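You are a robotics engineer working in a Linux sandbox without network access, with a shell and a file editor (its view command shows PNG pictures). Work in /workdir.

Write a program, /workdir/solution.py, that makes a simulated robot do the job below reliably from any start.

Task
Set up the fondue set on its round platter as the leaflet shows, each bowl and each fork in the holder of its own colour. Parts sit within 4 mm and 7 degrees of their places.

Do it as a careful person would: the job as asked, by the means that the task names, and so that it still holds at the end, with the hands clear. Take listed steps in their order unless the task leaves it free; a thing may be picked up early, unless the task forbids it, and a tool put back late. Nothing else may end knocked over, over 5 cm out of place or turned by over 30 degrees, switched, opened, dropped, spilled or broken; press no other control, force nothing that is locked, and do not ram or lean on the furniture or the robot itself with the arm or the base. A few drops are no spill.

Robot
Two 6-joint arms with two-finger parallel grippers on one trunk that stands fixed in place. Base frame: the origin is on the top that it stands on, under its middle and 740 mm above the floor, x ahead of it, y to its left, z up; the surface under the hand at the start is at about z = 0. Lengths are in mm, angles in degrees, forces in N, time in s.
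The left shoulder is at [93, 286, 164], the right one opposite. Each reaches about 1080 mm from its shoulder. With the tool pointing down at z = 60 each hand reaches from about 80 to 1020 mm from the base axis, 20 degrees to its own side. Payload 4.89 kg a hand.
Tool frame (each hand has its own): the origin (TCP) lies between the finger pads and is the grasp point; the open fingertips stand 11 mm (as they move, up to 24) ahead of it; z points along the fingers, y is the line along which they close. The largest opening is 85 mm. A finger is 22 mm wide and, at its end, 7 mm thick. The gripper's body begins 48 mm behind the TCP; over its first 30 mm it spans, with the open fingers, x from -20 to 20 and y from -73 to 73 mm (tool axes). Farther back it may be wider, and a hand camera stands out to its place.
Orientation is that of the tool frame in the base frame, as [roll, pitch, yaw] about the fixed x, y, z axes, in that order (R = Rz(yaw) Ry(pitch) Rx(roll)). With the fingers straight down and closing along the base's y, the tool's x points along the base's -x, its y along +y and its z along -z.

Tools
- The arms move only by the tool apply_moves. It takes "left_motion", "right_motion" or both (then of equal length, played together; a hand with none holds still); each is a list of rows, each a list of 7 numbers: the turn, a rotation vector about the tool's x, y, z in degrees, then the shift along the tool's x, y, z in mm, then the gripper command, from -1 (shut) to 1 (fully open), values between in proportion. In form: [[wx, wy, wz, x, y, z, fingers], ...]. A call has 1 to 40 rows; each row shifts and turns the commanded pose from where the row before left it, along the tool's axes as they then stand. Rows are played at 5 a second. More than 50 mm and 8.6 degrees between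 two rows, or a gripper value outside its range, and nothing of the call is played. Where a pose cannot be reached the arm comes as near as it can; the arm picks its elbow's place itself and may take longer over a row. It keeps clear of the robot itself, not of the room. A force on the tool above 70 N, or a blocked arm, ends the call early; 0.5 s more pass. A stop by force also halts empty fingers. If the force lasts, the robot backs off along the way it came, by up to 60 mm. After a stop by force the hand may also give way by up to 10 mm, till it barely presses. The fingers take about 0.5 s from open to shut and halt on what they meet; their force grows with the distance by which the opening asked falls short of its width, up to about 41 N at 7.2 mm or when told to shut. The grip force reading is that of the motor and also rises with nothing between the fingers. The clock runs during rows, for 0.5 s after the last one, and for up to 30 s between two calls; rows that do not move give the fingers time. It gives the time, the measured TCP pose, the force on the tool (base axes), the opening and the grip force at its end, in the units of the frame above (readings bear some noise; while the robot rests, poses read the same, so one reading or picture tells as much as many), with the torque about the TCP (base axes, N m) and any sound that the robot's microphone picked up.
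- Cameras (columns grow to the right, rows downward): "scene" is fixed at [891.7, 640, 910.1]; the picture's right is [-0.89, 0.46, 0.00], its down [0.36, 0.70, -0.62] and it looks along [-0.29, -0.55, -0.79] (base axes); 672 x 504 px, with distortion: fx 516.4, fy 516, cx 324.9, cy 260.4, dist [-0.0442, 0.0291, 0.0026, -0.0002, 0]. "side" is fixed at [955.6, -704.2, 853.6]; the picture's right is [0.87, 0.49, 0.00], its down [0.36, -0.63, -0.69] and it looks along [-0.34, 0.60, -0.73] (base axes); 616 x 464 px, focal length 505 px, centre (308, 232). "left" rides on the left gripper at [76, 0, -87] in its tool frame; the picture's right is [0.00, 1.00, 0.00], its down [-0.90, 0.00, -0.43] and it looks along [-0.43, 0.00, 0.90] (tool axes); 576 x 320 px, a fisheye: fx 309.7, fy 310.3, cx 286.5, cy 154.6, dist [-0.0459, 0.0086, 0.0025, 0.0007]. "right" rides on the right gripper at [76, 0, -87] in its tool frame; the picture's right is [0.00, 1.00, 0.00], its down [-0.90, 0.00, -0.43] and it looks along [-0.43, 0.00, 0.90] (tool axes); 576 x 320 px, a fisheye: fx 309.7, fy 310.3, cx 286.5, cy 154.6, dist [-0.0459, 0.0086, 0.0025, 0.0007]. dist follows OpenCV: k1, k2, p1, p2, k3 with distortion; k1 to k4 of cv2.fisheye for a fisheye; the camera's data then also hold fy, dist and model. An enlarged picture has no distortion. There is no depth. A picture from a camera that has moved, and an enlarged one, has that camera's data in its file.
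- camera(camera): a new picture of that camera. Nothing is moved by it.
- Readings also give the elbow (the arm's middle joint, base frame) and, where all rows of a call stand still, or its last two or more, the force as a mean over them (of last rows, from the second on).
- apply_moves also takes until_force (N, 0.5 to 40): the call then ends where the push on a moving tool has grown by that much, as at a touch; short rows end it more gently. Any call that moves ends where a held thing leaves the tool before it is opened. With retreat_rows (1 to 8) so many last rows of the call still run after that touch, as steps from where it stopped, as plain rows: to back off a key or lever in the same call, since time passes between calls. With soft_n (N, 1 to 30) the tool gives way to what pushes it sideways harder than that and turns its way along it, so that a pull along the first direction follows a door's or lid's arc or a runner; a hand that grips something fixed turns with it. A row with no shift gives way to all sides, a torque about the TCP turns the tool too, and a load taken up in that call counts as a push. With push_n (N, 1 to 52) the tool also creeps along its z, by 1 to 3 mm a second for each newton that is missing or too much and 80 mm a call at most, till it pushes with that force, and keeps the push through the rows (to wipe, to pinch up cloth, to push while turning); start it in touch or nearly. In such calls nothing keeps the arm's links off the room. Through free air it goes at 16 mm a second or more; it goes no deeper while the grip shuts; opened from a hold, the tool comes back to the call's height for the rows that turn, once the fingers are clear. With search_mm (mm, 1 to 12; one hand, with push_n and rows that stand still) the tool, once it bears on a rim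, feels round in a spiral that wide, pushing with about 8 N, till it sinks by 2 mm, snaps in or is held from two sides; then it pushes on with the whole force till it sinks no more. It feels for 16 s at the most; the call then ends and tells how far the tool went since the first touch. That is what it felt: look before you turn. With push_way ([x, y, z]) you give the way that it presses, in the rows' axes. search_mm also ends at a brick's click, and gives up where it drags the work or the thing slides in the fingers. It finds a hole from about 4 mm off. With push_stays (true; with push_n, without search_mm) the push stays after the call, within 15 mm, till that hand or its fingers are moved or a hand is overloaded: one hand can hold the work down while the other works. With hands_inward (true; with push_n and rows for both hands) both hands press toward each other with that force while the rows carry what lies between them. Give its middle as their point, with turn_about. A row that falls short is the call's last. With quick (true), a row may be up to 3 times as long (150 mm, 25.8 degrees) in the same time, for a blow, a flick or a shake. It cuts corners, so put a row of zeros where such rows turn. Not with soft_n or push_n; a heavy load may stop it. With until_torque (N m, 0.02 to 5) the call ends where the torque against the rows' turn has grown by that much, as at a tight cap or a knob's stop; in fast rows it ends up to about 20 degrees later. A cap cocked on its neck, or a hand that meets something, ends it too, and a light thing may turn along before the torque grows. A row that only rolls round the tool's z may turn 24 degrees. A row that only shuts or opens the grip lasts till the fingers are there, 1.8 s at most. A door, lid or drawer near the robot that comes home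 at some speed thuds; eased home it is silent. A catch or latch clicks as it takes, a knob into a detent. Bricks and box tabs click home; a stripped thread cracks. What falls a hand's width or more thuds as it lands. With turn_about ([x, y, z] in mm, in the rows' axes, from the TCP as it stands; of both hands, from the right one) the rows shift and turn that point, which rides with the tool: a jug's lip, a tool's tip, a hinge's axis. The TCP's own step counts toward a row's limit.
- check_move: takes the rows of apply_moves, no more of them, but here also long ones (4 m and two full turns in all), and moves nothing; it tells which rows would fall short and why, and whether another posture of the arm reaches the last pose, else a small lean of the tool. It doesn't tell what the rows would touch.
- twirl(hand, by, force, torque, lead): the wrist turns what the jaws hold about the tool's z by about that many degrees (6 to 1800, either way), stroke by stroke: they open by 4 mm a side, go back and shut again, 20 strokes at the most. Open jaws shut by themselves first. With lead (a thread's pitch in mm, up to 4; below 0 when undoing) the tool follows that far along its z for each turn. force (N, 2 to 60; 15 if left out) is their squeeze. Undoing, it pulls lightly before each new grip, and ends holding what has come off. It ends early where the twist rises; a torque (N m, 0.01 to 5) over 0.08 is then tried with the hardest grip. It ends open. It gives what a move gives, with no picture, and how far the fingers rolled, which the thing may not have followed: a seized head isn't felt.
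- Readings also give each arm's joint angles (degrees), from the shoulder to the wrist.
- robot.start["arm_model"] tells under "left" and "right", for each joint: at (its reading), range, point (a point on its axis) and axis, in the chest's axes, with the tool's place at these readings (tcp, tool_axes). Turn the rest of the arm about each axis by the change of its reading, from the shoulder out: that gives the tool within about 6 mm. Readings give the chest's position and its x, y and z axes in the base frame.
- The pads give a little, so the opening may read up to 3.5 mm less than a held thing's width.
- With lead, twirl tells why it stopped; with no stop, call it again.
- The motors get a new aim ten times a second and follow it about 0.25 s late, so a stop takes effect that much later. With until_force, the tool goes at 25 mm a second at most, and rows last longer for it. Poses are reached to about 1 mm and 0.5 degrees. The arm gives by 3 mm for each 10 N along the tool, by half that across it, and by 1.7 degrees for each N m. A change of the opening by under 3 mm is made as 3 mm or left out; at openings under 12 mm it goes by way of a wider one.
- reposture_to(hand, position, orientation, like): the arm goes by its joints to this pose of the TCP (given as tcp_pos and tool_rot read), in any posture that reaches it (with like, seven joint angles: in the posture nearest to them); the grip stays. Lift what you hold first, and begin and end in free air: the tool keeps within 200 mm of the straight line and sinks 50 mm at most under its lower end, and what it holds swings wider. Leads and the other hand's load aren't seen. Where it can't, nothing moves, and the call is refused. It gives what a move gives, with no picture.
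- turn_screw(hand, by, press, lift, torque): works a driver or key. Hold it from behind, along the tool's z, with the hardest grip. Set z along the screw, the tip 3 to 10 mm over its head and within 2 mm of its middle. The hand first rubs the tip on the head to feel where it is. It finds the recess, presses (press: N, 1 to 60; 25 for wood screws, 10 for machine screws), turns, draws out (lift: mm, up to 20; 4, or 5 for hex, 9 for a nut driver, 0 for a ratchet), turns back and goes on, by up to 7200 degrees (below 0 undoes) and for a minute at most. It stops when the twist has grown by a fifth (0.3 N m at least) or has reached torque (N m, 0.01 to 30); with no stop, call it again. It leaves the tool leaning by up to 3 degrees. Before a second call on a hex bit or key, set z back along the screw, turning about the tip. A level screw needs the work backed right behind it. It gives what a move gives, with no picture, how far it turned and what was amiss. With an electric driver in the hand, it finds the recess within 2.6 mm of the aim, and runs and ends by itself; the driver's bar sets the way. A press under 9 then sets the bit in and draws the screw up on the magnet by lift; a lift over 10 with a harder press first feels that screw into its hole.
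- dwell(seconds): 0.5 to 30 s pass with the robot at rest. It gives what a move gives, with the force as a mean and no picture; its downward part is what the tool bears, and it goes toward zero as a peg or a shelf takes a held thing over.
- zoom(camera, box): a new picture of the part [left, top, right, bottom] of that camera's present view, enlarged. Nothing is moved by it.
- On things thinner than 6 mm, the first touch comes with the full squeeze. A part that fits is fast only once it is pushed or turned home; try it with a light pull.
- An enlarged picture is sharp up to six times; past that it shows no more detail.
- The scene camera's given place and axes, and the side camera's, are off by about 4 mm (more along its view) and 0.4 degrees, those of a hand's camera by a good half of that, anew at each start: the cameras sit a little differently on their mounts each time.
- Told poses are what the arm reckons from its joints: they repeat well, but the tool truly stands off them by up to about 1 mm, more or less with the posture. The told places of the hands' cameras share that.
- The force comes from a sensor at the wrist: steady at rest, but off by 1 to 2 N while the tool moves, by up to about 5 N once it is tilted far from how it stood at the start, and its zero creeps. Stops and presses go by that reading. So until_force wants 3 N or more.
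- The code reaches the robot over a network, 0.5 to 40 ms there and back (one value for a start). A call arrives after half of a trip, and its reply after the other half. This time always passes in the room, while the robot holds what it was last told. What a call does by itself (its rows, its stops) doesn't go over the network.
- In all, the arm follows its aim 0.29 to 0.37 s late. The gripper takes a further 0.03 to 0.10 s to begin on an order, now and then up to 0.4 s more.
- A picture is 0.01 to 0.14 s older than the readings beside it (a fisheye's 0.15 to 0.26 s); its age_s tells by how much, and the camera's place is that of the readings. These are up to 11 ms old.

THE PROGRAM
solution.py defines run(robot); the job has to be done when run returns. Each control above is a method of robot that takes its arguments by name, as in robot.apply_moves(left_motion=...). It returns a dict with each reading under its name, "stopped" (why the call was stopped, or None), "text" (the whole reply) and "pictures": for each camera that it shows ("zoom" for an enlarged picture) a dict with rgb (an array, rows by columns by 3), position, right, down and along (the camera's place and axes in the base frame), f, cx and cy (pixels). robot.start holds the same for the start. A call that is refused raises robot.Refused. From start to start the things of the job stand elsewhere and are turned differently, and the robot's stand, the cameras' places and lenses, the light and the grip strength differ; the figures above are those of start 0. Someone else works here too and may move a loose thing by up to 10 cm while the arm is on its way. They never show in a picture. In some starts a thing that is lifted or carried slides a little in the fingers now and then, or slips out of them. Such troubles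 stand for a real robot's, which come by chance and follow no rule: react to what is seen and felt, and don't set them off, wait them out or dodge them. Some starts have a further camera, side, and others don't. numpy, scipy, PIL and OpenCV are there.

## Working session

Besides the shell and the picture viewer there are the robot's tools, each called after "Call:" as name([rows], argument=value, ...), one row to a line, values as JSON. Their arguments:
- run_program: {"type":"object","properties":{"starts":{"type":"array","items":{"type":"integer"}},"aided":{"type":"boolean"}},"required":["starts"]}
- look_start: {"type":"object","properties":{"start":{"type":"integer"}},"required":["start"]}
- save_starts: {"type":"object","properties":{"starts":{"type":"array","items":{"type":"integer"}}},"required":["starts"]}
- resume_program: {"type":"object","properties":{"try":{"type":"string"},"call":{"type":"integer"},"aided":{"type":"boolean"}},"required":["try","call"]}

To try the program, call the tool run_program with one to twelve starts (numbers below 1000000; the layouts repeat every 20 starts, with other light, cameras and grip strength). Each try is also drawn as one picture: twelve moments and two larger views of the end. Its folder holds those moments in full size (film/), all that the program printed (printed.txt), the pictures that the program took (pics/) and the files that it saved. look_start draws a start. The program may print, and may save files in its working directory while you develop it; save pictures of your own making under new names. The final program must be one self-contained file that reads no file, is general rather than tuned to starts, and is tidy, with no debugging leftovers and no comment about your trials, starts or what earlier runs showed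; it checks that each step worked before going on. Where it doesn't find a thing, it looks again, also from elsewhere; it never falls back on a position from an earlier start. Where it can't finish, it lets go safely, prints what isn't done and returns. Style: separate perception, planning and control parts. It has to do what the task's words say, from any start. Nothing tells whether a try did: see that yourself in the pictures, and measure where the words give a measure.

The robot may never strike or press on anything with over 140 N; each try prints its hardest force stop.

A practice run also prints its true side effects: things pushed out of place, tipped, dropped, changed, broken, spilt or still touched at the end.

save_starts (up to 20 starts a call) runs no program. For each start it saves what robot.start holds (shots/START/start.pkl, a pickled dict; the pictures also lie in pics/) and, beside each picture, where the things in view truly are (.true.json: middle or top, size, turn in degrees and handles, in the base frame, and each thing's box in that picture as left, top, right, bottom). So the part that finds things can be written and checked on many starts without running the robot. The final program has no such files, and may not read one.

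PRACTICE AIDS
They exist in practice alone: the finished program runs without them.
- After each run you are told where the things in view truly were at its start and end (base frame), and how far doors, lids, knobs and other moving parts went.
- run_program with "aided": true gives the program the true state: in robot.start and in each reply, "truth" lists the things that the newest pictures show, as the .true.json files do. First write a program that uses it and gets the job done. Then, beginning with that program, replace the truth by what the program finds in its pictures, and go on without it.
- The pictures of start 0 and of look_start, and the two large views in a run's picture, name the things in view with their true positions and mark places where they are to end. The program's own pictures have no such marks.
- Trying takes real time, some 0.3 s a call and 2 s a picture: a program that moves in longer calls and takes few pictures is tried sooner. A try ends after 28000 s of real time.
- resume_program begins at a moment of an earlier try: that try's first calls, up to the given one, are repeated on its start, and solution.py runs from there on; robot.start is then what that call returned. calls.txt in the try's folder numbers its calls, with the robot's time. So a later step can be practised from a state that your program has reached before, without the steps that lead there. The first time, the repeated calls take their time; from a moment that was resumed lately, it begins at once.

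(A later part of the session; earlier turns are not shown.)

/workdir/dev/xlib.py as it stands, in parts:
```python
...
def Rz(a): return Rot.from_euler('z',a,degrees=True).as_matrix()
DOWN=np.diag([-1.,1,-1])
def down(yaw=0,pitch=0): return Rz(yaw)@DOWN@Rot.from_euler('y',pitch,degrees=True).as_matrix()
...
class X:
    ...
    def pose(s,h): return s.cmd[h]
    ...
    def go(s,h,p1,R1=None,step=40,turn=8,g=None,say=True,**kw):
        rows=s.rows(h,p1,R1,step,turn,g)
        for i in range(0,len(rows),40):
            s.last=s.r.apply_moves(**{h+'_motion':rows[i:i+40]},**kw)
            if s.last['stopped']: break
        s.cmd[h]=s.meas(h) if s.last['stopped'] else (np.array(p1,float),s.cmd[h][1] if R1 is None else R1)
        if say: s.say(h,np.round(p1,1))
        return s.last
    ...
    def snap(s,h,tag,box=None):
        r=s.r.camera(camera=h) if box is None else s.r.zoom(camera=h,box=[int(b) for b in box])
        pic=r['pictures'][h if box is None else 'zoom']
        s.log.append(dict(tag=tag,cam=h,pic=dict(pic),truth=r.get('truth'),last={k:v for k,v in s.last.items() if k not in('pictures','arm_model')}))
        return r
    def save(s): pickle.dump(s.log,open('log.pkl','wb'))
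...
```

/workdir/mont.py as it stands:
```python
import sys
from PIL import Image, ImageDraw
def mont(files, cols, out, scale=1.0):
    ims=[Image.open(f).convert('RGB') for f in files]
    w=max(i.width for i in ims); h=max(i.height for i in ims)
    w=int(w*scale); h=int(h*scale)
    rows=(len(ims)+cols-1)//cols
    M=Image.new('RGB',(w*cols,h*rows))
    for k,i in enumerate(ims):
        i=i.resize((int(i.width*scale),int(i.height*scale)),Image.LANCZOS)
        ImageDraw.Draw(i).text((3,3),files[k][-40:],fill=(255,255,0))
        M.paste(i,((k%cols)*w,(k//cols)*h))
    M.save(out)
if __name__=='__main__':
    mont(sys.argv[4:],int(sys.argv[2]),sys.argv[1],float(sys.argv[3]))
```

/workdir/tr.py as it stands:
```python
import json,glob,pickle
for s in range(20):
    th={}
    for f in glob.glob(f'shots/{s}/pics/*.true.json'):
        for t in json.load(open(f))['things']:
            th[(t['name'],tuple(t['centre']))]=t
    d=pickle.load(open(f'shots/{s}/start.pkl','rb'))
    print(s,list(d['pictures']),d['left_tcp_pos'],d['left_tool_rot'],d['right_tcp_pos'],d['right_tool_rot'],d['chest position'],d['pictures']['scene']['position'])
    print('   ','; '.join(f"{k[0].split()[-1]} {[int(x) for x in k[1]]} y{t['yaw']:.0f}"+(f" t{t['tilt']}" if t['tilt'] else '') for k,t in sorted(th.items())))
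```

```bash
cd /workdir; head -16 runs/005_start0/printed.txt | cut -c1-170; P=runs/005_start0/pics; F=($(ls $P/*.png | tail -n +5)); echo ${#F[@]}; python3 mont.py v/a.png 4 0.85 ${F[@]:0:8}; python3 mont.py v/b.png 4 0.85 ${F[@]:8:12}
```

```text
left [560 400 380] -> [559.8, 399.8, 379.8] [-180.0, 0.0, 180.0] F [-0.5, -0.1, -0.3] M [0.0, -0.07, 0.0] w 85.1 0.1 t 1.3 None []
left [560 300 380] -> [559.8, 300.3, 380.1] [-179.8, -0.1, -90.0] F [-0.3, -0.2, 0.1] M [0.02, -0.02, 0.0] w 85.1 0.0 t 10.4 None []
left [560 300 380] -> [560.3, 299.7, 379.6] [-179.9, 0.1, 180.0] F [0.1, -0.2, 0.5] M [0.02, 0.03, 0.0] w 85.1 0.0 t 15.9 None []
left [560 300 380] -> [559.5, 299.8, 380.3] [-180.0, -0.1, -179.9] F [-0.5, -0.1, 0.0] M [0.0, -0.06, 0.01] w 85.1 0.0 t 20.5 None []
right [ 560 -250  330] -> [559.9, -249.9, 330.0] [179.9, -0.2, -90.1] F [-0.5, 0.4, 0.2] M [-0.07, -0.09, 0.02] w 85.1 0.1 t 23.6 None []
left grip 35 -> [559.9, 299.9, 380.4] [-179.9, 0.0, 180.0] F [-0.5, 0.1, 0.2] M [-0.03, -0.06, 0.01] w 35.5 0.1 t 28.8 None []
   weigh empty [-0.6, -0.2, 0.4] [0.01, -0.07, 0.02] 35.5 0.1
left grip 0 -> [679.9, 291.7, 84.7] [180.0, -0.3, -89.7] F [0.2, -0.4, 1.3] M [0.0, -0.05, 0.01] w 14.1 40.7 t 38.7 None []
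   weigh leg [-0.2, -0.4, -1.1] [0.05, -0.02, -0.01] 14.1 41.5
left [680.  292.   85.5] -> [680.0, 292.0, 84.8] [179.9, -0.2, -89.7] F [-0.4, -0.5, -0.6] M [0.06, -0.05, 0.0] w 14.1 40.7 t 52.1 None []
left grip 35 -> [680.0, 292.1, 84.8] [179.9, -0.2, -89.7] F [-0.4, -0.3, 0.1] M [0.03, -0.05, 0.0] w 34.8 0.0 t 53.6 None []
left grip 75 -> [679.9, 291.8, 299.6] [179.9, -0.3, -89.7] F [-0.6, -0.1, 0.1] M [0.0, -0.06, -0.01] w 74.7 0.1 t 57.0 None []
   weigh empty [0.1, 0.0, 0.7] [-0.01, 0.02, 0.01] 74.7 0.1
left grip 50 -> [506.3, 213.5, 40.6] [179.9, -0.3, -89.7] F [0.1, -0.3, 0.8] M [0.04, 0.05, 0.01] w 52.9 19.7 t 65.5 None []
   weigh bowl [-0.3, -0.1, -0.6] [0.01, -0.03, -0.01] 52.9 19.3
left [507.  214.   40.5] -> [507.0, 213.7, 45.9] [179.9, -0.2, -89.7] F [-4.1, 1.1, 14.1] M [-0.06, 0.05, 0.02] w 53.3 20.2 t 78.5 None []
19
```

View /workdir/v/a.png

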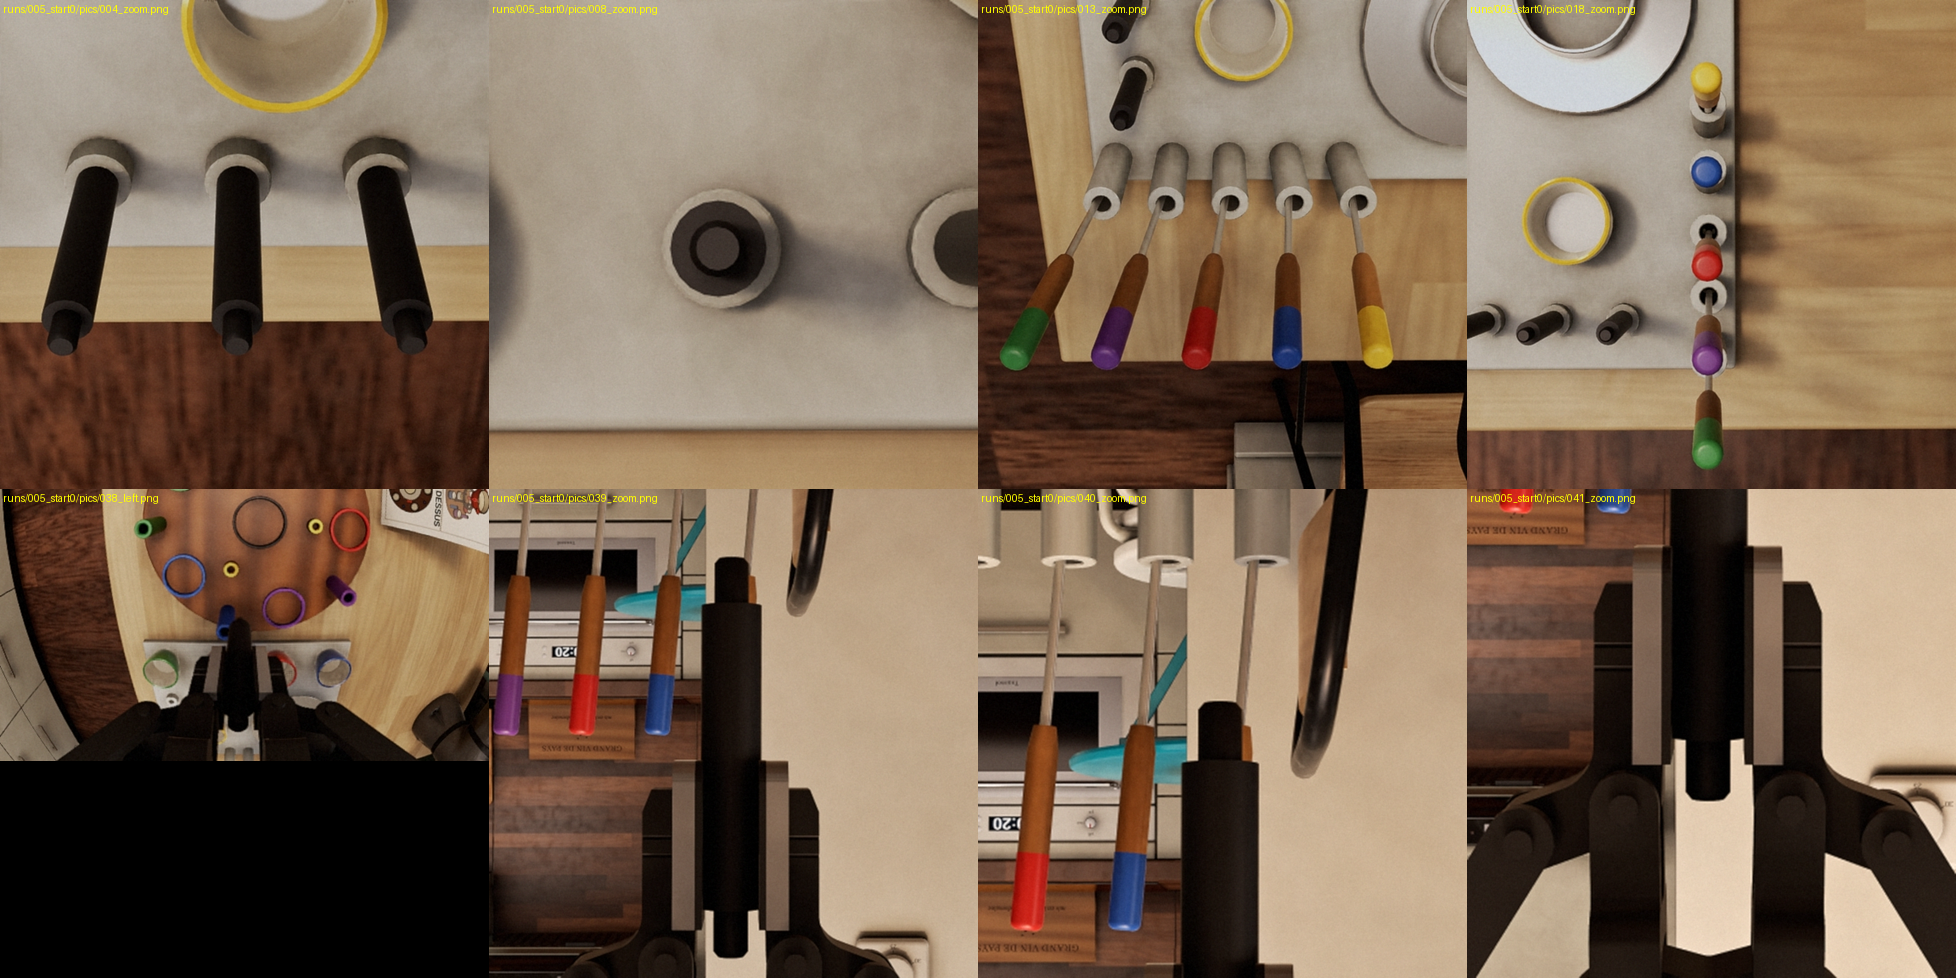

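View /workdir/v/b.png

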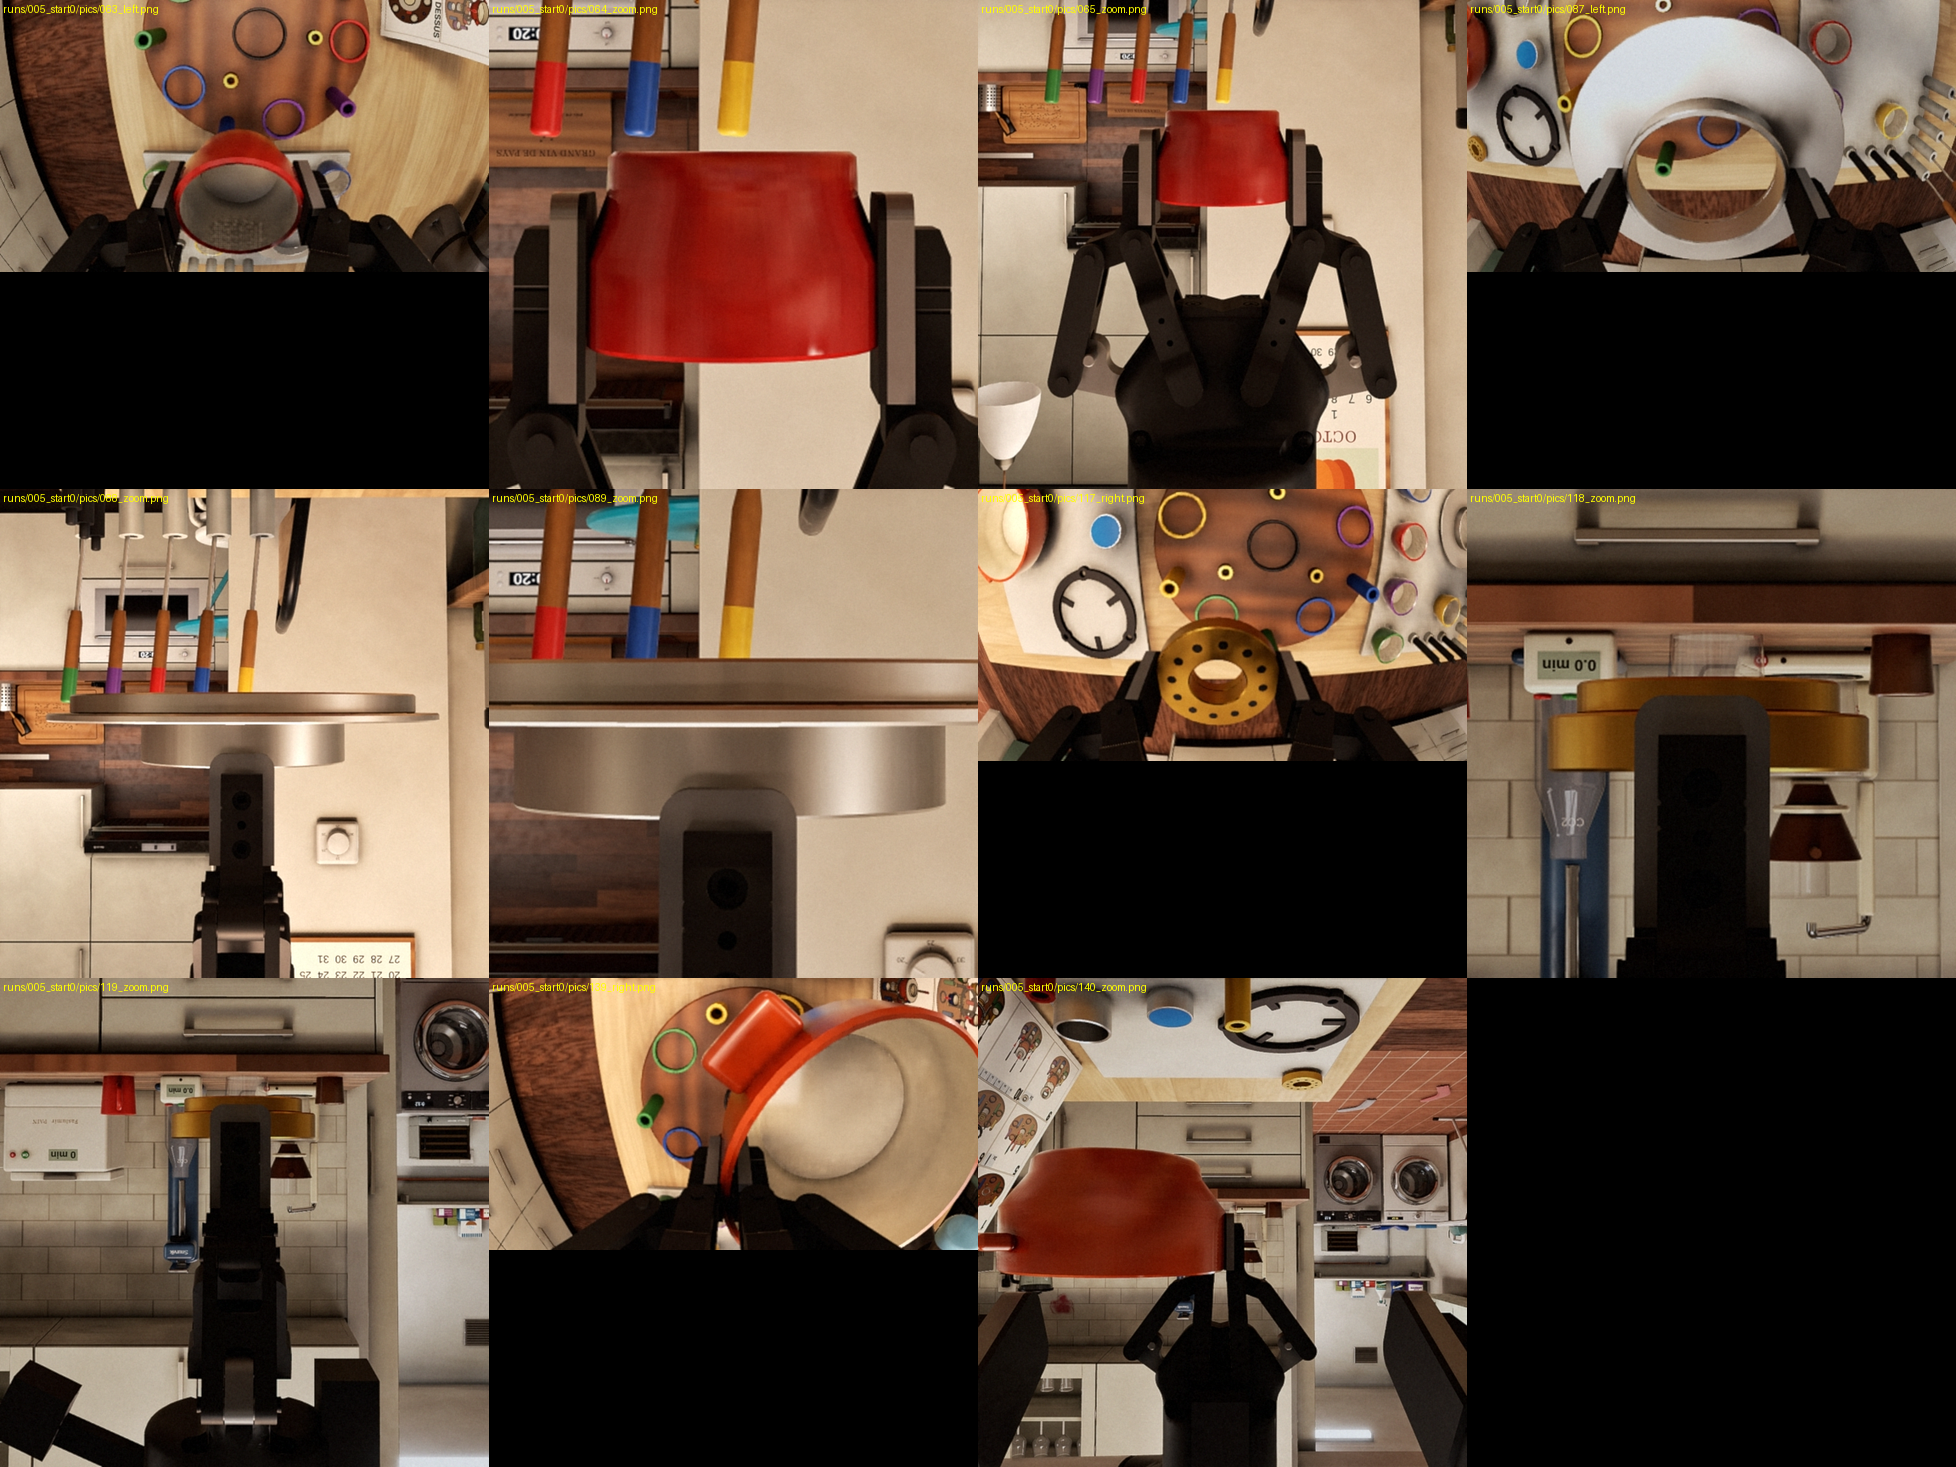

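```bash
cd /workdir
cat > dev/core.py <<'EOF'
import numpy as np, cv2
from scipy.spatial.transform import Rotation as Rot
class View:
    def __init__(s,pic):
        s.rgb=np.asarray(pic['rgb']); s.img=cv2.GaussianBlur(s.rgb.astype(np.float32),(0,0),.8)
        s.p0=np.array(pic['position'],float); A=np.array([pic['right'],pic['down'],pic['along']],float).T
        u,_,vt=np.linalg.svd(A); s.A0=u@vt
        s.f=np.array([pic['f'],pic.get('fy',pic['f'])]); s.c=np.array([pic['cx'],pic['cy']])-.5
        s.model=pic.get('model'); s.k=pic.get('dist'); s.fix(np.zeros(6))
    def fix(s,d):
        s.p=s.p0+s.A0@d[:3]; s.A=s.A0@Rot.from_rotvec(d[3:],degrees=True).as_matrix()
    def project(s,P):
        q=(np.asarray(P,float)-s.p)@s.A
        if s.model=='fisheye':
            r=np.hypot(q[...,0],q[...,1])+1e-9; t=np.arctan2(r,q[...,2]); t2=t*t; k=s.k
            x=q[...,:2]*(t*(1+t2*(k[0]+t2*(k[1]+t2*(k[2]+t2*k[3]))))/r)[...,None]
        else: x=q[...,:2]/q[...,2:]
        return x*s.f+s.c
    def at(s,uv):
        sh=uv.shape[:-1]; m=uv.reshape(-1,sh[-1],2).astype(np.float32) if len(sh)>1 else uv[None].astype(np.float32)
        return cv2.remap(s.img,m[...,0],m[...,1],cv2.INTER_LINEAR,borderMode=cv2.BORDER_REPLICATE).reshape(sh+(3,))
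    def hit(s,uv,z):
        d=s.A@np.array([(uv[0]-s.c[0])/s.f[0],(uv[1]-s.c[1])/s.f[1],1]); return s.p+d*(z-s.p[2])/d[2]
def radial(v,c,z,rmax,step=.05,ang=(0,360)):
    r=np.arange(0,rmax,step); a=np.radians(np.arange(ang[0],ang[1],2.))
    P=np.stack([c[0]+r[None]*np.cos(a)[:,None],c[1]+r[None]*np.sin(a)[:,None],np.full((len(a),len(r)),z)],-1)
    I=v.at(v.project(P)); g=np.linalg.norm(np.gradient(I,axis=1),axis=2)/step
    return r,np.median(g,axis=0)
def centre(v,c,z,rmax,rmin=0):
    from scipy.optimize import minimize
    def E(c):
        r,g=radial(v,c,z,rmax,.1); return -np.sum(g[r>rmin]**3)
    c=np.array(c,float)
    for st,n in((1,5),(.3,3),(.1,3)):
        G=[c+np.array([i,j])*st for i in range(-n,n+1) for j in range(-n,n+1)]; c=min(G,key=E)
    return c
def peaks(v,c,z,rmax):
    from scipy.signal import find_peaks
    r,g=radial(v,c,z,rmax); i,_=find_peaks(g,prominence=g.max()*.05); return [(round(r[k],2),int(g[k])) for k in i]
EOF
cat > dev/m1.py <<'EOF'
import pickle,sys; sys.path.insert(0,'dev'); from core import *
L={l['tag']:View(l['pic']) for l in pickle.load(open('runs/004_start0/log.pkl','rb'))}
for tag,c,z,rm,r0 in(('socket',[571,-54],30,12,0),('tube',[575,-113],82,13,0),('ring',[537,6],24,38,20),('cup',[423,-208],46,32,26),('tin',[510,-205],33,26,15),('trivet',[633,-255],20,82,50),('crown',[677,-428],28,32,10),('pan',[475,-365],84,80,60)):
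    v=L[tag+'_top']; c=centre(v,c,z,rm,r0); print(tag,c.round(1),'camz',v.p[2].round(1),peaks(v,c,z,rm))
v=L['leaf']
EOF
python3 dev/m1.py
```

```text
socket [574. -59.] camz 330.0 []
tube [ 574.9 -115.7] camz 360.9 [(np.float64(5.75), 521), (np.float64(7.3), 246), (np.float64(9.95), 202), (np.float64(10.6), 314)]
ring [537.9   4.8] camz 325.7 [(np.float64(29.2), 223), (np.float64(31.15), 278), (np.float64(33.25), 284), (np.float64(33.8), 373)]
cup [ 423.6 -209.2] camz 330.9 [(np.float64(22.15), 66), (np.float64(25.95), 84), (np.float64(27.5), 34), (np.float64(28.95), 16)]
tin [ 511.7 -206.1] camz 326.2 [(np.float64(21.2), 304), (np.float64(22.5), 479)]
trivet [ 636.6 -256.1] camz 320.7 [(np.float64(59.25), 148), (np.float64(60.55), 30), (np.float64(61.45), 94), (np.float64(73.9), 37), (np.float64(74.8), 272)]
crown [ 678.4 -429.4] camz 321.3 [(np.float64(12.4), 196), (np.float64(13.1), 237), (np.float64(13.65), 768), (np.float64(28.7), 702), (np.float64(29.2), 257)]
pan [ 476.9 -366.7] camz 351.4 [(np.float64(42.25), 94), (np.float64(70.9), 177), (np.float64(74.85), 147)]
```

```bash
cd /workdir; cat >> dev/core.py <<'EOF'
def circle(c,r,n=48,R=None):
    a=np.linspace(0,2*np.pi,n,endpoint=False); e=np.stack([np.cos(a),np.sin(a),0*a],1); t=np.stack([-np.sin(a),np.cos(a),0*a],1)
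    if R is not None: e,t=e@R.T,t@R.T
    return np.asarray(c,float)+r*e,t
def edges(v,P,T,gate):
    uv=v.project(P); t=v.project(P+.01*T)-uv; t/=np.linalg.norm(t,axis=1,keepdims=True); n=t[:,::-1]*[1,-1]
    px=v.f[0]/np.linalg.norm(P-v.p,axis=1).mean(); g=max(gate*px,1.2); s=np.arange(-np.ceil(g)-1,np.ceil(g)+1.01,.5)
    I=v.at(uv[:,None]+s[None,:,None]*n[:,None]); G=np.linalg.norm(I[:,2:]-I[:,:-2],axis=2); s=s[1:-1]
    pk=(G[:,1:-1]>=G[:,2:])&(G[:,1:-1]>G[:,:-2]); sc=pk*np.sqrt(G[:,1:-1])*np.exp(-(s[1:-1]/g)**2); k=sc.argmax(1)+1; i=np.arange(len(P))
    a,b,c=G[i,k-1],G[i,k],G[i,k+1]; d=s[k]+.25*(a-c)/np.minimum(a-2*b+c,-1e-6)
    H,W=v.rgb.shape[:2]; ok=(uv>3).all(1)&(uv<[W-4,H-4]).all(1)&(sc.max(1)>0)
    return uv+d[:,None]*n,n,ok*b*b/(b*b+16),px
def refine(views,model,x,prior,gates,cam=None):
    x=np.array(x,float); x0=x.copy(); prior=np.array(prior,float)
    def pr(v,x):
        if cam is not None: v.fix(x[cam])
        return v.project(model(x)[0])
    for gate in gates:
        A=np.diag(1/prior**2); b=(x0-x)/prior**2; res=[]
        for v in views:
            u0=pr(v,x); P,T=model(x); e,n,w,px=edges(v,P,T,gate); r=((e-u0)*n).sum(1)/px
            J=np.stack([((pr(v,x+1e-3*np.eye(len(x))[j])-u0)*n).sum(1)*1e3/px for j in range(len(x))],1); pr(v,x)
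            res.append(np.abs(r[w>.5])); w=w/(1+(r/(.5*gate))**2)/.3**2
            A=A+J.T@(J*w[:,None]); b=b+J.T@(w*r)
        x=x+np.linalg.solve(A,b)
    if cam is not None:
        for v in views: v.fix(x[cam])
    return x,np.median(np.concatenate(res))
def draw(v,P,name=None):
    im=v.rgb.copy()
    for u in v.project(P):
        if np.all(np.abs(u)<3000): cv2.circle(im,(int(u[0]*16),int(u[1]*16)),12,(0,255,255),-1,cv2.LINE_AA,4)
    return im
EOF
cat > dev/m2.py <<'EOF'
import pickle,sys; sys.path.insert(0,'dev'); from core import *
np.set_printoptions(precision=2,suppress=True,linewidth=160)
L={l['tag']:View(l['pic']) for l in pickle.load(open('runs/004_start0/log.pkl','rb'))}
V=[View(l['pic']) for l in pickle.load(open('runs/003_start0/log.pkl','rb')) if l['tag'] in('platz','platz2','matz') and l['cam']=='right']
names='x y yaw Rring zring ro ri Rsock zsock so si Rtube ztube to ti zblack bo bi'.split()
x0=[537,6,-1, 120,24,28.5,26, 68,31,9,5.3, 125,82,10,7, 24,33,31]
def model(x):
    C=[]; c=np.array([x[0],x[1],0])
    e=lambda a:np.array([np.cos(np.radians(a+x[2])),np.sin(np.radians(a+x[2])),0])
    Z=np.array([0,0,1.])
    for k in range(5):
        for r in x[5:7]: C.append(circle(c+x[3]*e(180+72*k)+Z*x[4],r))
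        for r in x[13:15]: C.append(circle(c+x[11]*e(72*k)+Z*x[12],r,32))
    for k in range(3):
        for r in x[9:11]: C.append(circle(c+x[7]*e(180+120*k)+Z*x[8],r,32))
    for r in x[16:18]: C.append(circle(c+Z*x[15],r))
    return np.concatenate([a for a,b in C]),np.concatenate([b for a,b in C])
cam=slice(18,24)
pri=[5,5,2, 3,3,.01,.01, 3,3,.01,.01, 3,.01,.01,.01, 3,.01,.01, 3,3,3,.5,.5,.5]
x,r=refine(V,model,x0+[-1,-1,0,0,0,0],pri,[4,4,3,3,2,2,2,1.5,1.5,1,1],cam); print(x,r)
V+=[L[k] for k in('socket_top','socket_obl','tube_top','tube_obl','ring_top','ring_obl')]
pri=[5,5,2, 3,3,1,1, 3,3,1,1, 3,.01,1,1, 3,1,1, 3,3,3,.5,.5,.5]
x,r=refine(V,model,x,pri,[2,2,1.5,1.5,1,1,1,.7,.7,.7,.5,.5,.5],cam); print(dict(zip(names,x.round(2).tolist())),x[cam],r)
pickle.dump(x,open('dev/cal0.pkl','wb'))
P=model(x)[0]; ims=[draw(v,P) for v in (V[0],V[2],V[-5],V[-3],V[-1],V[-6])]
cv2.imwrite('v/a.png',np.vstack([np.hstack(ims[:3]),np.hstack(ims[3:])])[...,::-1])
for v in L.values(): v.fix(x[cam])
f=lambda p:[(float(a),b) for a,b in p]
for tag,c,z,rm,r0 in(('socket',[570,-53.5],x[8],12,3),('tube',[575,-113],82,13,0),('ring',[537,6],x[15],38,20),('cup',[423,-208],46,32,26),('tin',[510,-205],33,26,15),('trivet',[633,-255],20,82,50),('crown',[677,-428],28,32,10),('pan',[475,-365],84,80,60)):
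    v=L[tag+'_top']; c=centre(v,c,z,rm,r0); print(tag,c.round(1),f(peaks(v,c,z,rm)))
EOF
python3 dev/m2.py
```

```text
[536.34   6.63  -0.8  119.98  21.03  28.47  26.01  70.37  15.56   8.99   5.3  125.02  82.    10.     7.    14.48  33.    31.    -2.59  -3.56   1.43  -0.53
   0.28  -0.22] 0.7547926364190314
{'x': 536.35, 'y': 6.83, 'yaw': -0.81, 'Rring': 120.1, 'zring': 20.19, 'ro': 28.09, 'ri': 26.5, 'Rsock': 69.85, 'zsock': 15.17, 'so': 8.84, 'si': 5.49, 'Rtube': 125.26, 'ztube': 82.0, 'to': 9.95, 'ti': 7.17, 'zblack': 16.72, 'bo': 32.78, 'bi': 31.2} [-1.5  -4.76  1.03 -0.75  0.17 -0.22] 0.6127567717780862
socket [570.2 -55. ] [(4.6, 142), (5.7, 642), (9.5, 703), (10.15, 154)]
tube [ 573.8 -116.4] [(5.7, 515), (7.25, 249), (9.9, 202), (10.55, 313)]
ring [537.2   4.2] [(29.85, 223), (31.8, 279), (33.95, 281), (34.5, 377)]
cup [ 421.9 -210.4] [(1.1, 7), (2.55, 7), (19.9, 16), (21.4, 19), (21.6, 20), (22.15, 19), (23.55, 35), (23.75, 33), (25.4, 12), (26.65, 52), (28.35, 15), (29.4, 12)]
tin [ 510.8 -206.8] [(21.2, 316), (22.45, 481)]
trivet [ 636.  -256.6] [(59.1, 148), (61.25, 93), (73.7, 38), (74.6, 269)]
crown [ 677.5 -430.1] [(12.35, 198), (13.05, 236), (13.6, 755), (28.6, 680), (29.1, 245)]
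pan [ 475.9 -367.3] [(42.1, 84), (70.65, 181), (74.6, 147)]
```

View /workdir/v/a.png

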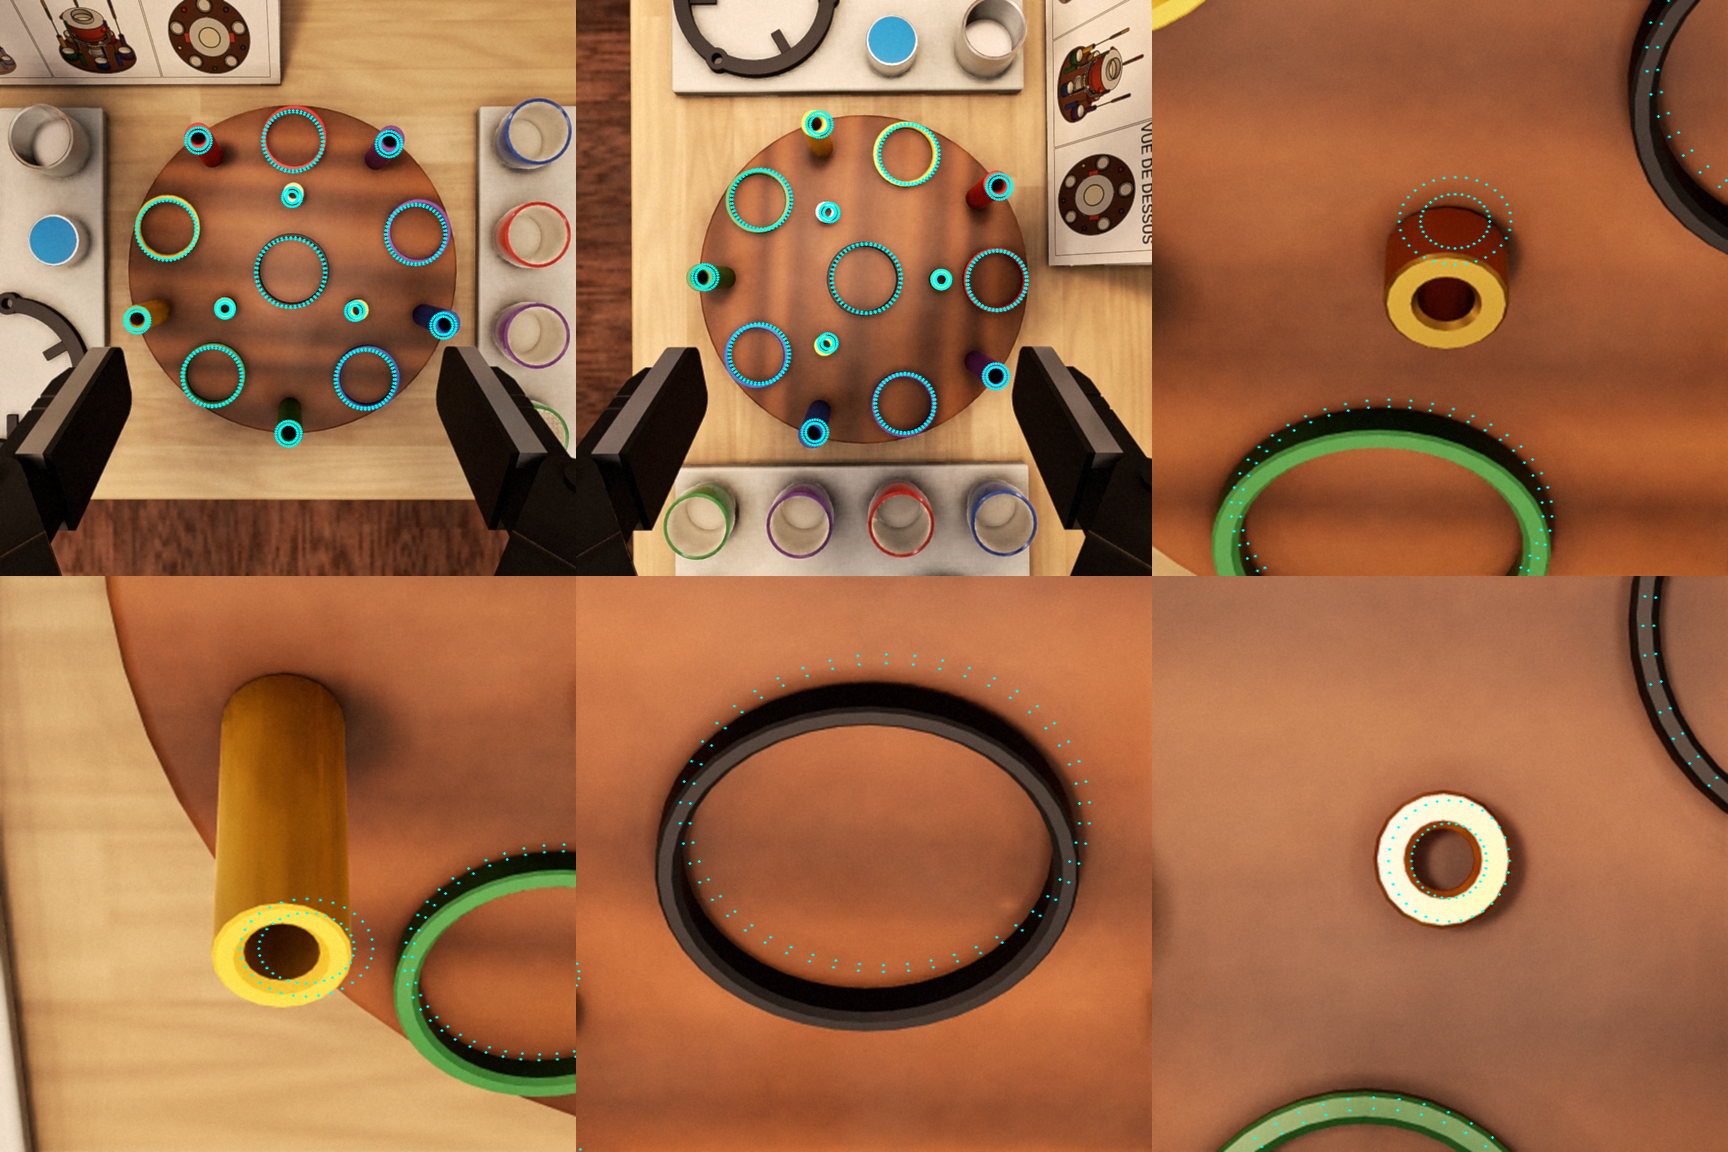

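```bash
cd /workdir; cat >> dev/core.py <<'EOF'
class Plan:
    def __init__(s,v,c,z,half,step,soft=3.):
        s.step=step; s.z=z; n=int(half/step); g=np.arange(-n,n+1)*step; s.xs=c[0]+g; s.ys=c[1]+g
        P=np.stack(np.broadcast_arrays(s.xs[:,None],s.ys[None,:],z),-1); uv=v.project(P); H,W=v.rgb.shape[:2]
        s.img=v.at(uv); s.ok=(uv>1).all(-1)&(uv<[W-2,H-2]).all(-1)
        I=cv2.GaussianBlur(s.img,(0,0),.7)
        gx=cv2.Sobel(I,cv2.CV_32F,0,1)/8; gy=cv2.Sobel(I,cv2.CV_32F,1,0)/8
        xx,yy,xy=(gx*gx).sum(-1),(gy*gy).sum(-1),(gx*gy).sum(-1); m=np.sqrt(xx+yy)+1e-6
        w=s.ok/(m*(m+soft)); s.a=((xx-yy)*w).astype(np.float32); s.b=(2*xy*w).astype(np.float32)
    def rings(s,radii):
        n=int(max(radii)/s.step)+2; g=np.arange(-n,n+1)*s.step; X,Y=g[:,None],g[None,:]; r=np.hypot(X,Y)+1e-6
        w=sum((lambda k:k/k.sum())(np.clip(1-np.abs(r-q)/s.step,0,1)) for q in radii)/len(radii)
        f=lambda a,k:cv2.filter2D(a,-1,k.astype(np.float32),borderType=cv2.BORDER_CONSTANT)
        return f(s.a,w*(X*X-Y*Y)/r**2)+f(s.b,w*2*X*Y/r**2)
def locate(v,c,z,radii,reach,step=.2,soft=8.):
    p=Plan(v,c,z,max(radii)+reach+2*step,step,soft); S=p.rings(radii)
    M=np.hypot(p.xs[:,None]-c[0],p.ys[None]-c[1])<reach; i,j=np.unravel_index(np.argmax(np.where(M,S,-1)),S.shape)
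    o=lambda a,b,c:.5*(a-c)/min(a-2*b+c,-1e-9)
    return np.array([p.xs[i]+step*o(*S[i-1:i+2,j]),p.ys[j]+step*o(*S[i,j-1:j+2]),z]),float(S[i,j])
EOF
cat > dev/e4.py <<'EOF'
def run(robot):
    x=X(robot); C=np.array([537,6,0.])
    x.go('left',[560,400,380],down(),say=False)
    for h,o in(('right',-1),('left',1)):
        for z,yaws in((210,(0,-60,-120,60,120)),(130,(120,0,-120))):
            for yaw in yaws:
                if abs(yaw)>100 or z==130 or yaw==60:
                    cur=Rot.from_matrix(x.pose(h)[1]@DOWN.T).as_euler('xyz',degrees=True)[2]
                    if abs(cur-yaw)>150: x.go(h,C+[0,0,z],down(0),say=False)
                x.go(h,C+[0,0,z],down(yaw),say=False); x.still(h); x.snap(h,'v%d_%d'%(z,yaw),[126,0,446,250])
        x.go(h,C+[0,0,300],down(0),say=False)
        for yaw in(0,90):
            x.look(h,C+[0,0,20],370,yaw,90); x.snap(h,'top%d'%yaw,[126,0,446,320])
        x.go(h,C+[0,0,300],down(0),say=False)
        x.go(h,[560,o*400,380],down(),say=False)
    x.save()
EOF
cat dev/xlib.py dev/e4.py > solution.py
```

```text
(no output)
```

Call:
run_program(starts=[0], aided=true)

```text
start 0: the program ran to its end; ended at 103 s after 69 calls; force stops 0; side effects: none; picture: runs/006_start0/film.png
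truly, at the start (base frame, mm): fondue platter middle [537.0, 6.0, 41.0], turned 89.0 degrees; burner cup middle [423.0, -208.0, 29.0], turned 90.0 degrees; fuel gel tin middle [510.0, -205.0, 23.0], turned 90.0 degrees; burner crown middle [677.0, -428.0, 20.0], turned 150.0 degrees; trivet leg middle [680.0, 292.0, 59.0], turned 90.0 degrees; trivet leg middle [680.0, 338.0, 59.0], turned 90.0 degrees; trivet leg middle [680.0, 384.0, 59.0], turned 90.0 degrees; trivet ring middle [633.0, -255.0, 17.0], turned 90.0 degrees; fondue pan middle [475.0, -365.0, 48.0], turned 135.0 degrees; splash guard middle [465.0, 355.0, 25.0], turned 90.0 degrees; sauce bowl middle [507.0, 214.0, 30.0], turned 90.0 degrees; fondue fork middle [629.0, 442.0, 119.0], turned 90.0 degrees; sauce bowl middle [614.0, 351.0, 30.0], turned -41.0 degrees; fondue fork middle [553.0, 442.0, 119.0], turned 90.0 degrees; sauce bowl middle [680.0, 214.0, 30.0], turned 90.0 degrees; fondue fork middle [705.0, 442.0, 119.0], turned 90.0 degrees
truly, at the end (base frame, mm): fondue platter middle [537.0, 6.0, 41.0], turned 89.0 degrees; burner cup middle [423.0, -208.0, 29.0], turned 90.0 degrees; fuel gel tin middle [510.0, -205.0, 23.0], turned 90.0 degrees; burner crown middle [677.0, -428.0, 20.0], turned 150.0 degrees; trivet leg middle [680.0, 292.0, 59.0], turned 90.0 degrees; trivet leg middle [680.0, 338.0, 59.0], turned 90.0 degrees; trivet leg middle [680.0, 384.0, 59.0], turned 90.0 degrees; trivet ring middle [633.0, -255.0, 17.0], turned 90.0 degrees; fondue pan middle [475.0, -365.0, 48.0], turned 135.0 degrees; splash guard middle [465.0, 355.0, 25.0], turned 90.0 degrees; sauce bowl middle [507.0, 214.0, 30.0], turned 90.0 degrees; fondue fork middle [629.0, 442.0, 119.0],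 turned 90.0 degrees; sauce bowl middle [614.0, 351.0, 30.0], turned -41.0 degrees; fondue fork middle [553.0, 442.0, 119.0], turned 90.0 degrees; sauce bowl middle [680.0, 214.0, 30.0], turned 90.0 degrees; fondue fork middle [705.0, 442.0, 119.0], turned 90.0 degrees
```

```bash
cd /workdir; cat > dev/m3.py <<'EOF'
import pickle,sys; sys.path.insert(0,'dev'); from core import *
from scipy.optimize import least_squares
np.set_printoptions(precision=2,suppress=True,linewidth=160)
LL=pickle.load(open('runs/006_start0/log.pkl','rb'))
def feats(x):
    c=np.array([x[0],x[1],0]); e=lambda a:np.array([np.cos(np.radians(a+x[2])),np.sin(np.radians(a+x[2])),0]); Z=np.array([0,0,1.])
    return [c+x[3]*e(180+72*k)+Z*x[4] for k in range(5)]+[c+x[5]*e(72*k)+Z*x[6] for k in range(5)]+[c+x[7]*e(180+120*k)+Z*x[8] for k in range(3)]+[c+Z*x[9]]
RAD=[(26.3,28.4)]*5+[(7.3,10)]*5+[(5.4,9)]*3+[(31.1,33.2)]
for h in('right','left'):
    V=[View(l['pic']) for l in LL if l['cam']==h]
    x=np.array([537,6,-1,120,24,125,82,68,32,24,0,0,0,0,0,0.])
    for reach in(7,1.5,1):
        obs=[]
        for i,v in enumerate(V):
            v.fix(x[10:])
            for k,P in enumerate(feats(x)):
                u=v.project(P)
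                if u.min()<10 or u[0]>v.rgb.shape[1]-10 or u[1]>v.rgb.shape[0]-10: continue
                c,s=locate(v,P,P[2],RAD[k],reach,.3)
                if s>.25: obs.append((i,k,v.project(c),v.f[0]/np.linalg.norm(P-v.p),s))
        def res(x):
            F=feats(x); [v.fix(x[10:]) for v in V]
            return np.concatenate([(V[i].project(F[k])-u)/px for i,k,u,px,s in obs])
        x=least_squares(res,x,loss='cauchy',f_scale=.3).x; r=res(x).reshape(-1,2)
        print(h,x,len(obs),np.median(np.abs(r)))
    for i in range(len(V)):
        m=[o[0]==i for o in obs]; print('  ',i,sum(m),np.median(r[m],0),r[m].std(0),np.round([o[4] for o in obs if o[0]==i],1))
    pickle.dump(x,open('dev/cal_%s.pkl'%h,'wb'))
    if h=='right':
        F=feats(x); P=np.concatenate([circle(F[k],q,40)[0] for k in range(14) for q in RAD[k]]); ims=[draw(v,P) for v in (V[0],V[1],V[6])]
        cv2.imwrite('v/a.png',np.hstack(ims)[...,::-1])
        L={l['tag']:View(l['pic']) for l in pickle.load(open('runs/004_start0/log.pkl','rb'))}
        for v in L.values(): v.fix(x[10:])
        f=lambda p:[(float(a),b) for a,b in p]
        for tag,c,z,rm,r0 in(('socket',[570,-53.5],x[8],12,3),('tube',[575,-113],82,13,0),('ring',[537,6],x[9],38,20),('cup',[423,-208],46,32,26),('tin',[510,-205],33,26,15),('trivet',[633,-255],20,82,50),('crown',[677,-428],28,32,10),('pan',[475,-365],84,80,60)):
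            v=L[tag+'_top']; c=centre(v,c,z,rm,r0); print(tag,c.round(1),f(peaks(v,c,z,rm)))
        v=L['ring_top']
        v=V[8]; print('bowlring',f(peaks(v,F[1],x[4],32)), f(peaks(v,F[13],17,155))[-3:])
EOF
python3 dev/m3.py
```

```text
right [537.73   6.15  -1.3  118.67  24.75 126.54  82.28  68.25  34.3   30.12   2.57  -1.34   2.11  -0.17  -0.27   0.34] 121 0.20387861016629177
right [537.71   6.17  -1.33 118.53  27.37 126.71  81.91  68.33  33.89  25.85   2.4   -1.57   2.09  -0.2   -0.24   0.4 ] 121 0.14480065376206042
right [537.71   6.16  -1.36 118.    28.81 126.05  82.68  67.97  34.71  30.16   2.31  -0.84   2.66  -0.08  -0.23   0.43] 121 0.10682227734564213
   0 14 [ 0.03 -0.08] [0.07 0.09] [0.5 0.6 0.6 0.6 0.6 0.6 0.6 0.7 0.7 0.6 0.9 0.8 0.8 0.6]
   1 14 [ 0.06 -0.02] [0.07 0.15] [0.6 0.6 0.6 0.7 0.5 0.6 0.7 0.5 0.6 0.6 0.8 0.8 0.9 0.6]
   2 13 [-0.1   0.13] [0.1  0.08] [0.6 0.6 0.7 0.7 0.7 0.8 0.7 0.6 0.3 0.7 0.8 0.9 0.5]
   3 14 [-0.14 -0.06] [0.05 0.07] [0.6 0.5 0.7 0.6 0.5 0.6 0.6 0.6 0.6 0.7 0.8 0.8 0.8 0.5]
   4 12 [ 0.08 -0.06] [0.06 0.09] [0.6 0.6 0.7 0.7 0.5 0.7 0.6 0.6 0.8 0.9 0.8 0.5]
   5 9 [-0.01  0.08] [0.06 0.12] [0.4 0.4 0.5 0.4 0.5 0.6 0.9 0.7 0.5]
   6 8 [ 0.2 -0.1] [0.08 0.11] [0.4 0.4 0.4 0.4 0.9 0.8 0.8 0.5]
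   7 9 [-0.11  0.06] [0.15 0.1 ] [0.4 0.6 0.5 0.4 0.5 0.6 0.8 0.9 0.5]
   8 14 [0.13 0.2 ] [0.07 0.1 ] [0.6 0.6 0.6 0.6 0.6 0.7 0.6 0.7 0.7 0.6 0.8 0.8 0.8 0.6]
   9 14 [-0.17 -0.21] [0.08 0.08] [0.5 0.6 0.7 0.6 0.6 0.7 0.6 0.3 0.6 0.7 0.8 0.8 0.8 0.5]
socket [570.5 -53.4] [(4.3, 158), (5.3, 704), (8.9, 770), (9.4, 170)]
tube [ 579.9 -116.3] []
ring [537.4   5.9] [(28.45, 230), (30.2, 287), (32.3, 292), (32.75, 386)]
cup [ 424.1 -208.3] [(22.65, 98), (25.0, 341), (26.6, 104), (28.0, 61)]
tin [ 511.2 -205. ] [(21.05, 314), (22.3, 480)]
trivet [ 636.2 -255.1] [(58.7, 149), (60.85, 94), (73.3, 38), (74.1, 271)]
crown [ 678.  -428.3] [(12.3, 195), (12.95, 240), (13.55, 785), (28.45, 709), (28.95, 260)]
pan [ 476.5 -365.5] [(41.9, 84), (70.2, 181), (74.05, 149)]
bowlring [(24.4, 91), (28.95, 106)] [(34.45, 45), (149.3, 12), (151.35, 54)]
left [537.34   6.72  -1.45 118.46  27.06 126.66  81.32  68.28  33.32  28.5    2.6   -1.1   -0.38  -0.14  -0.11   0.56] 120 0.08559754572698913
left [537.34   6.72  -1.45 117.97  28.04 126.05  81.87  67.95  33.93  25.75   2.57  -0.69   0.31  -0.08  -0.11   0.57] 120 0.07238671802202498
left [537.34   6.72  -1.46 117.97  28.25 126.01  82.    67.93  34.05  29.48   2.59  -0.51   0.26  -0.05  -0.12   0.57] 120 0.07815391323765111
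   0 14 [-0.05  0.04] [0.1  0.11] [0.5 0.6 0.6 0.6 0.5 0.6 0.6 0.7 0.7 0.6 0.9 0.8 0.8 0.6]
   1 14 [0.11 0.08] [0.05 0.13] [0.6 0.6 0.6 0.6 0.5 0.5 0.7 0.6 0.6 0.6 0.8 0.8 0.8 0.6]
   2 12 [-0.09 -0.09] [0.07 0.08] [0.5 0.6 0.6 0.7 0.5 0.7 0.6 0.6 0.8 0.8 0.8 0.6]
   3 14 [ 0.02 -0.11] [0.09 0.12] [0.6 0.5 0.6 0.6 0.5 0.6 0.5 0.6 0.7 0.7 0.8 0.8 0.7 0.5]
   4 12 [-0.02 -0.02] [0.07 0.09] [0.5 0.6 0.6 0.6 0.4 0.7 0.5 0.6 0.7 0.9 0.7 0.5]
   5 9 [0.03 0.24] [0.14 0.25] [0.3 0.5 0.4 0.4 0.4 0.4 0.9 0.6 0.5]
   6 8 [ 0.1  -0.09] [0.29 0.67] [0.4 0.4 0.4 0.3 0.9 0.8 0.8 0.5]
   7 9 [-0.03  0.04] [0.11 0.18] [0.4 0.6 0.4 0.4 0.4 0.8 0.8 0.9 0.5]
   8 14 [-0.02  0.01] [0.1  0.12] [0.5 0.6 0.6 0.6 0.6 0.6 0.5 0.6 0.6 0.6 0.8 0.8 0.8 0.5]
   9 14 [-0.05 -0.01] [0.11 0.08] [0.5 0.6 0.6 0.6 0.5 0.7 0.6 0.3 0.6 0.6 0.8 0.8 0.8 0.5]
```

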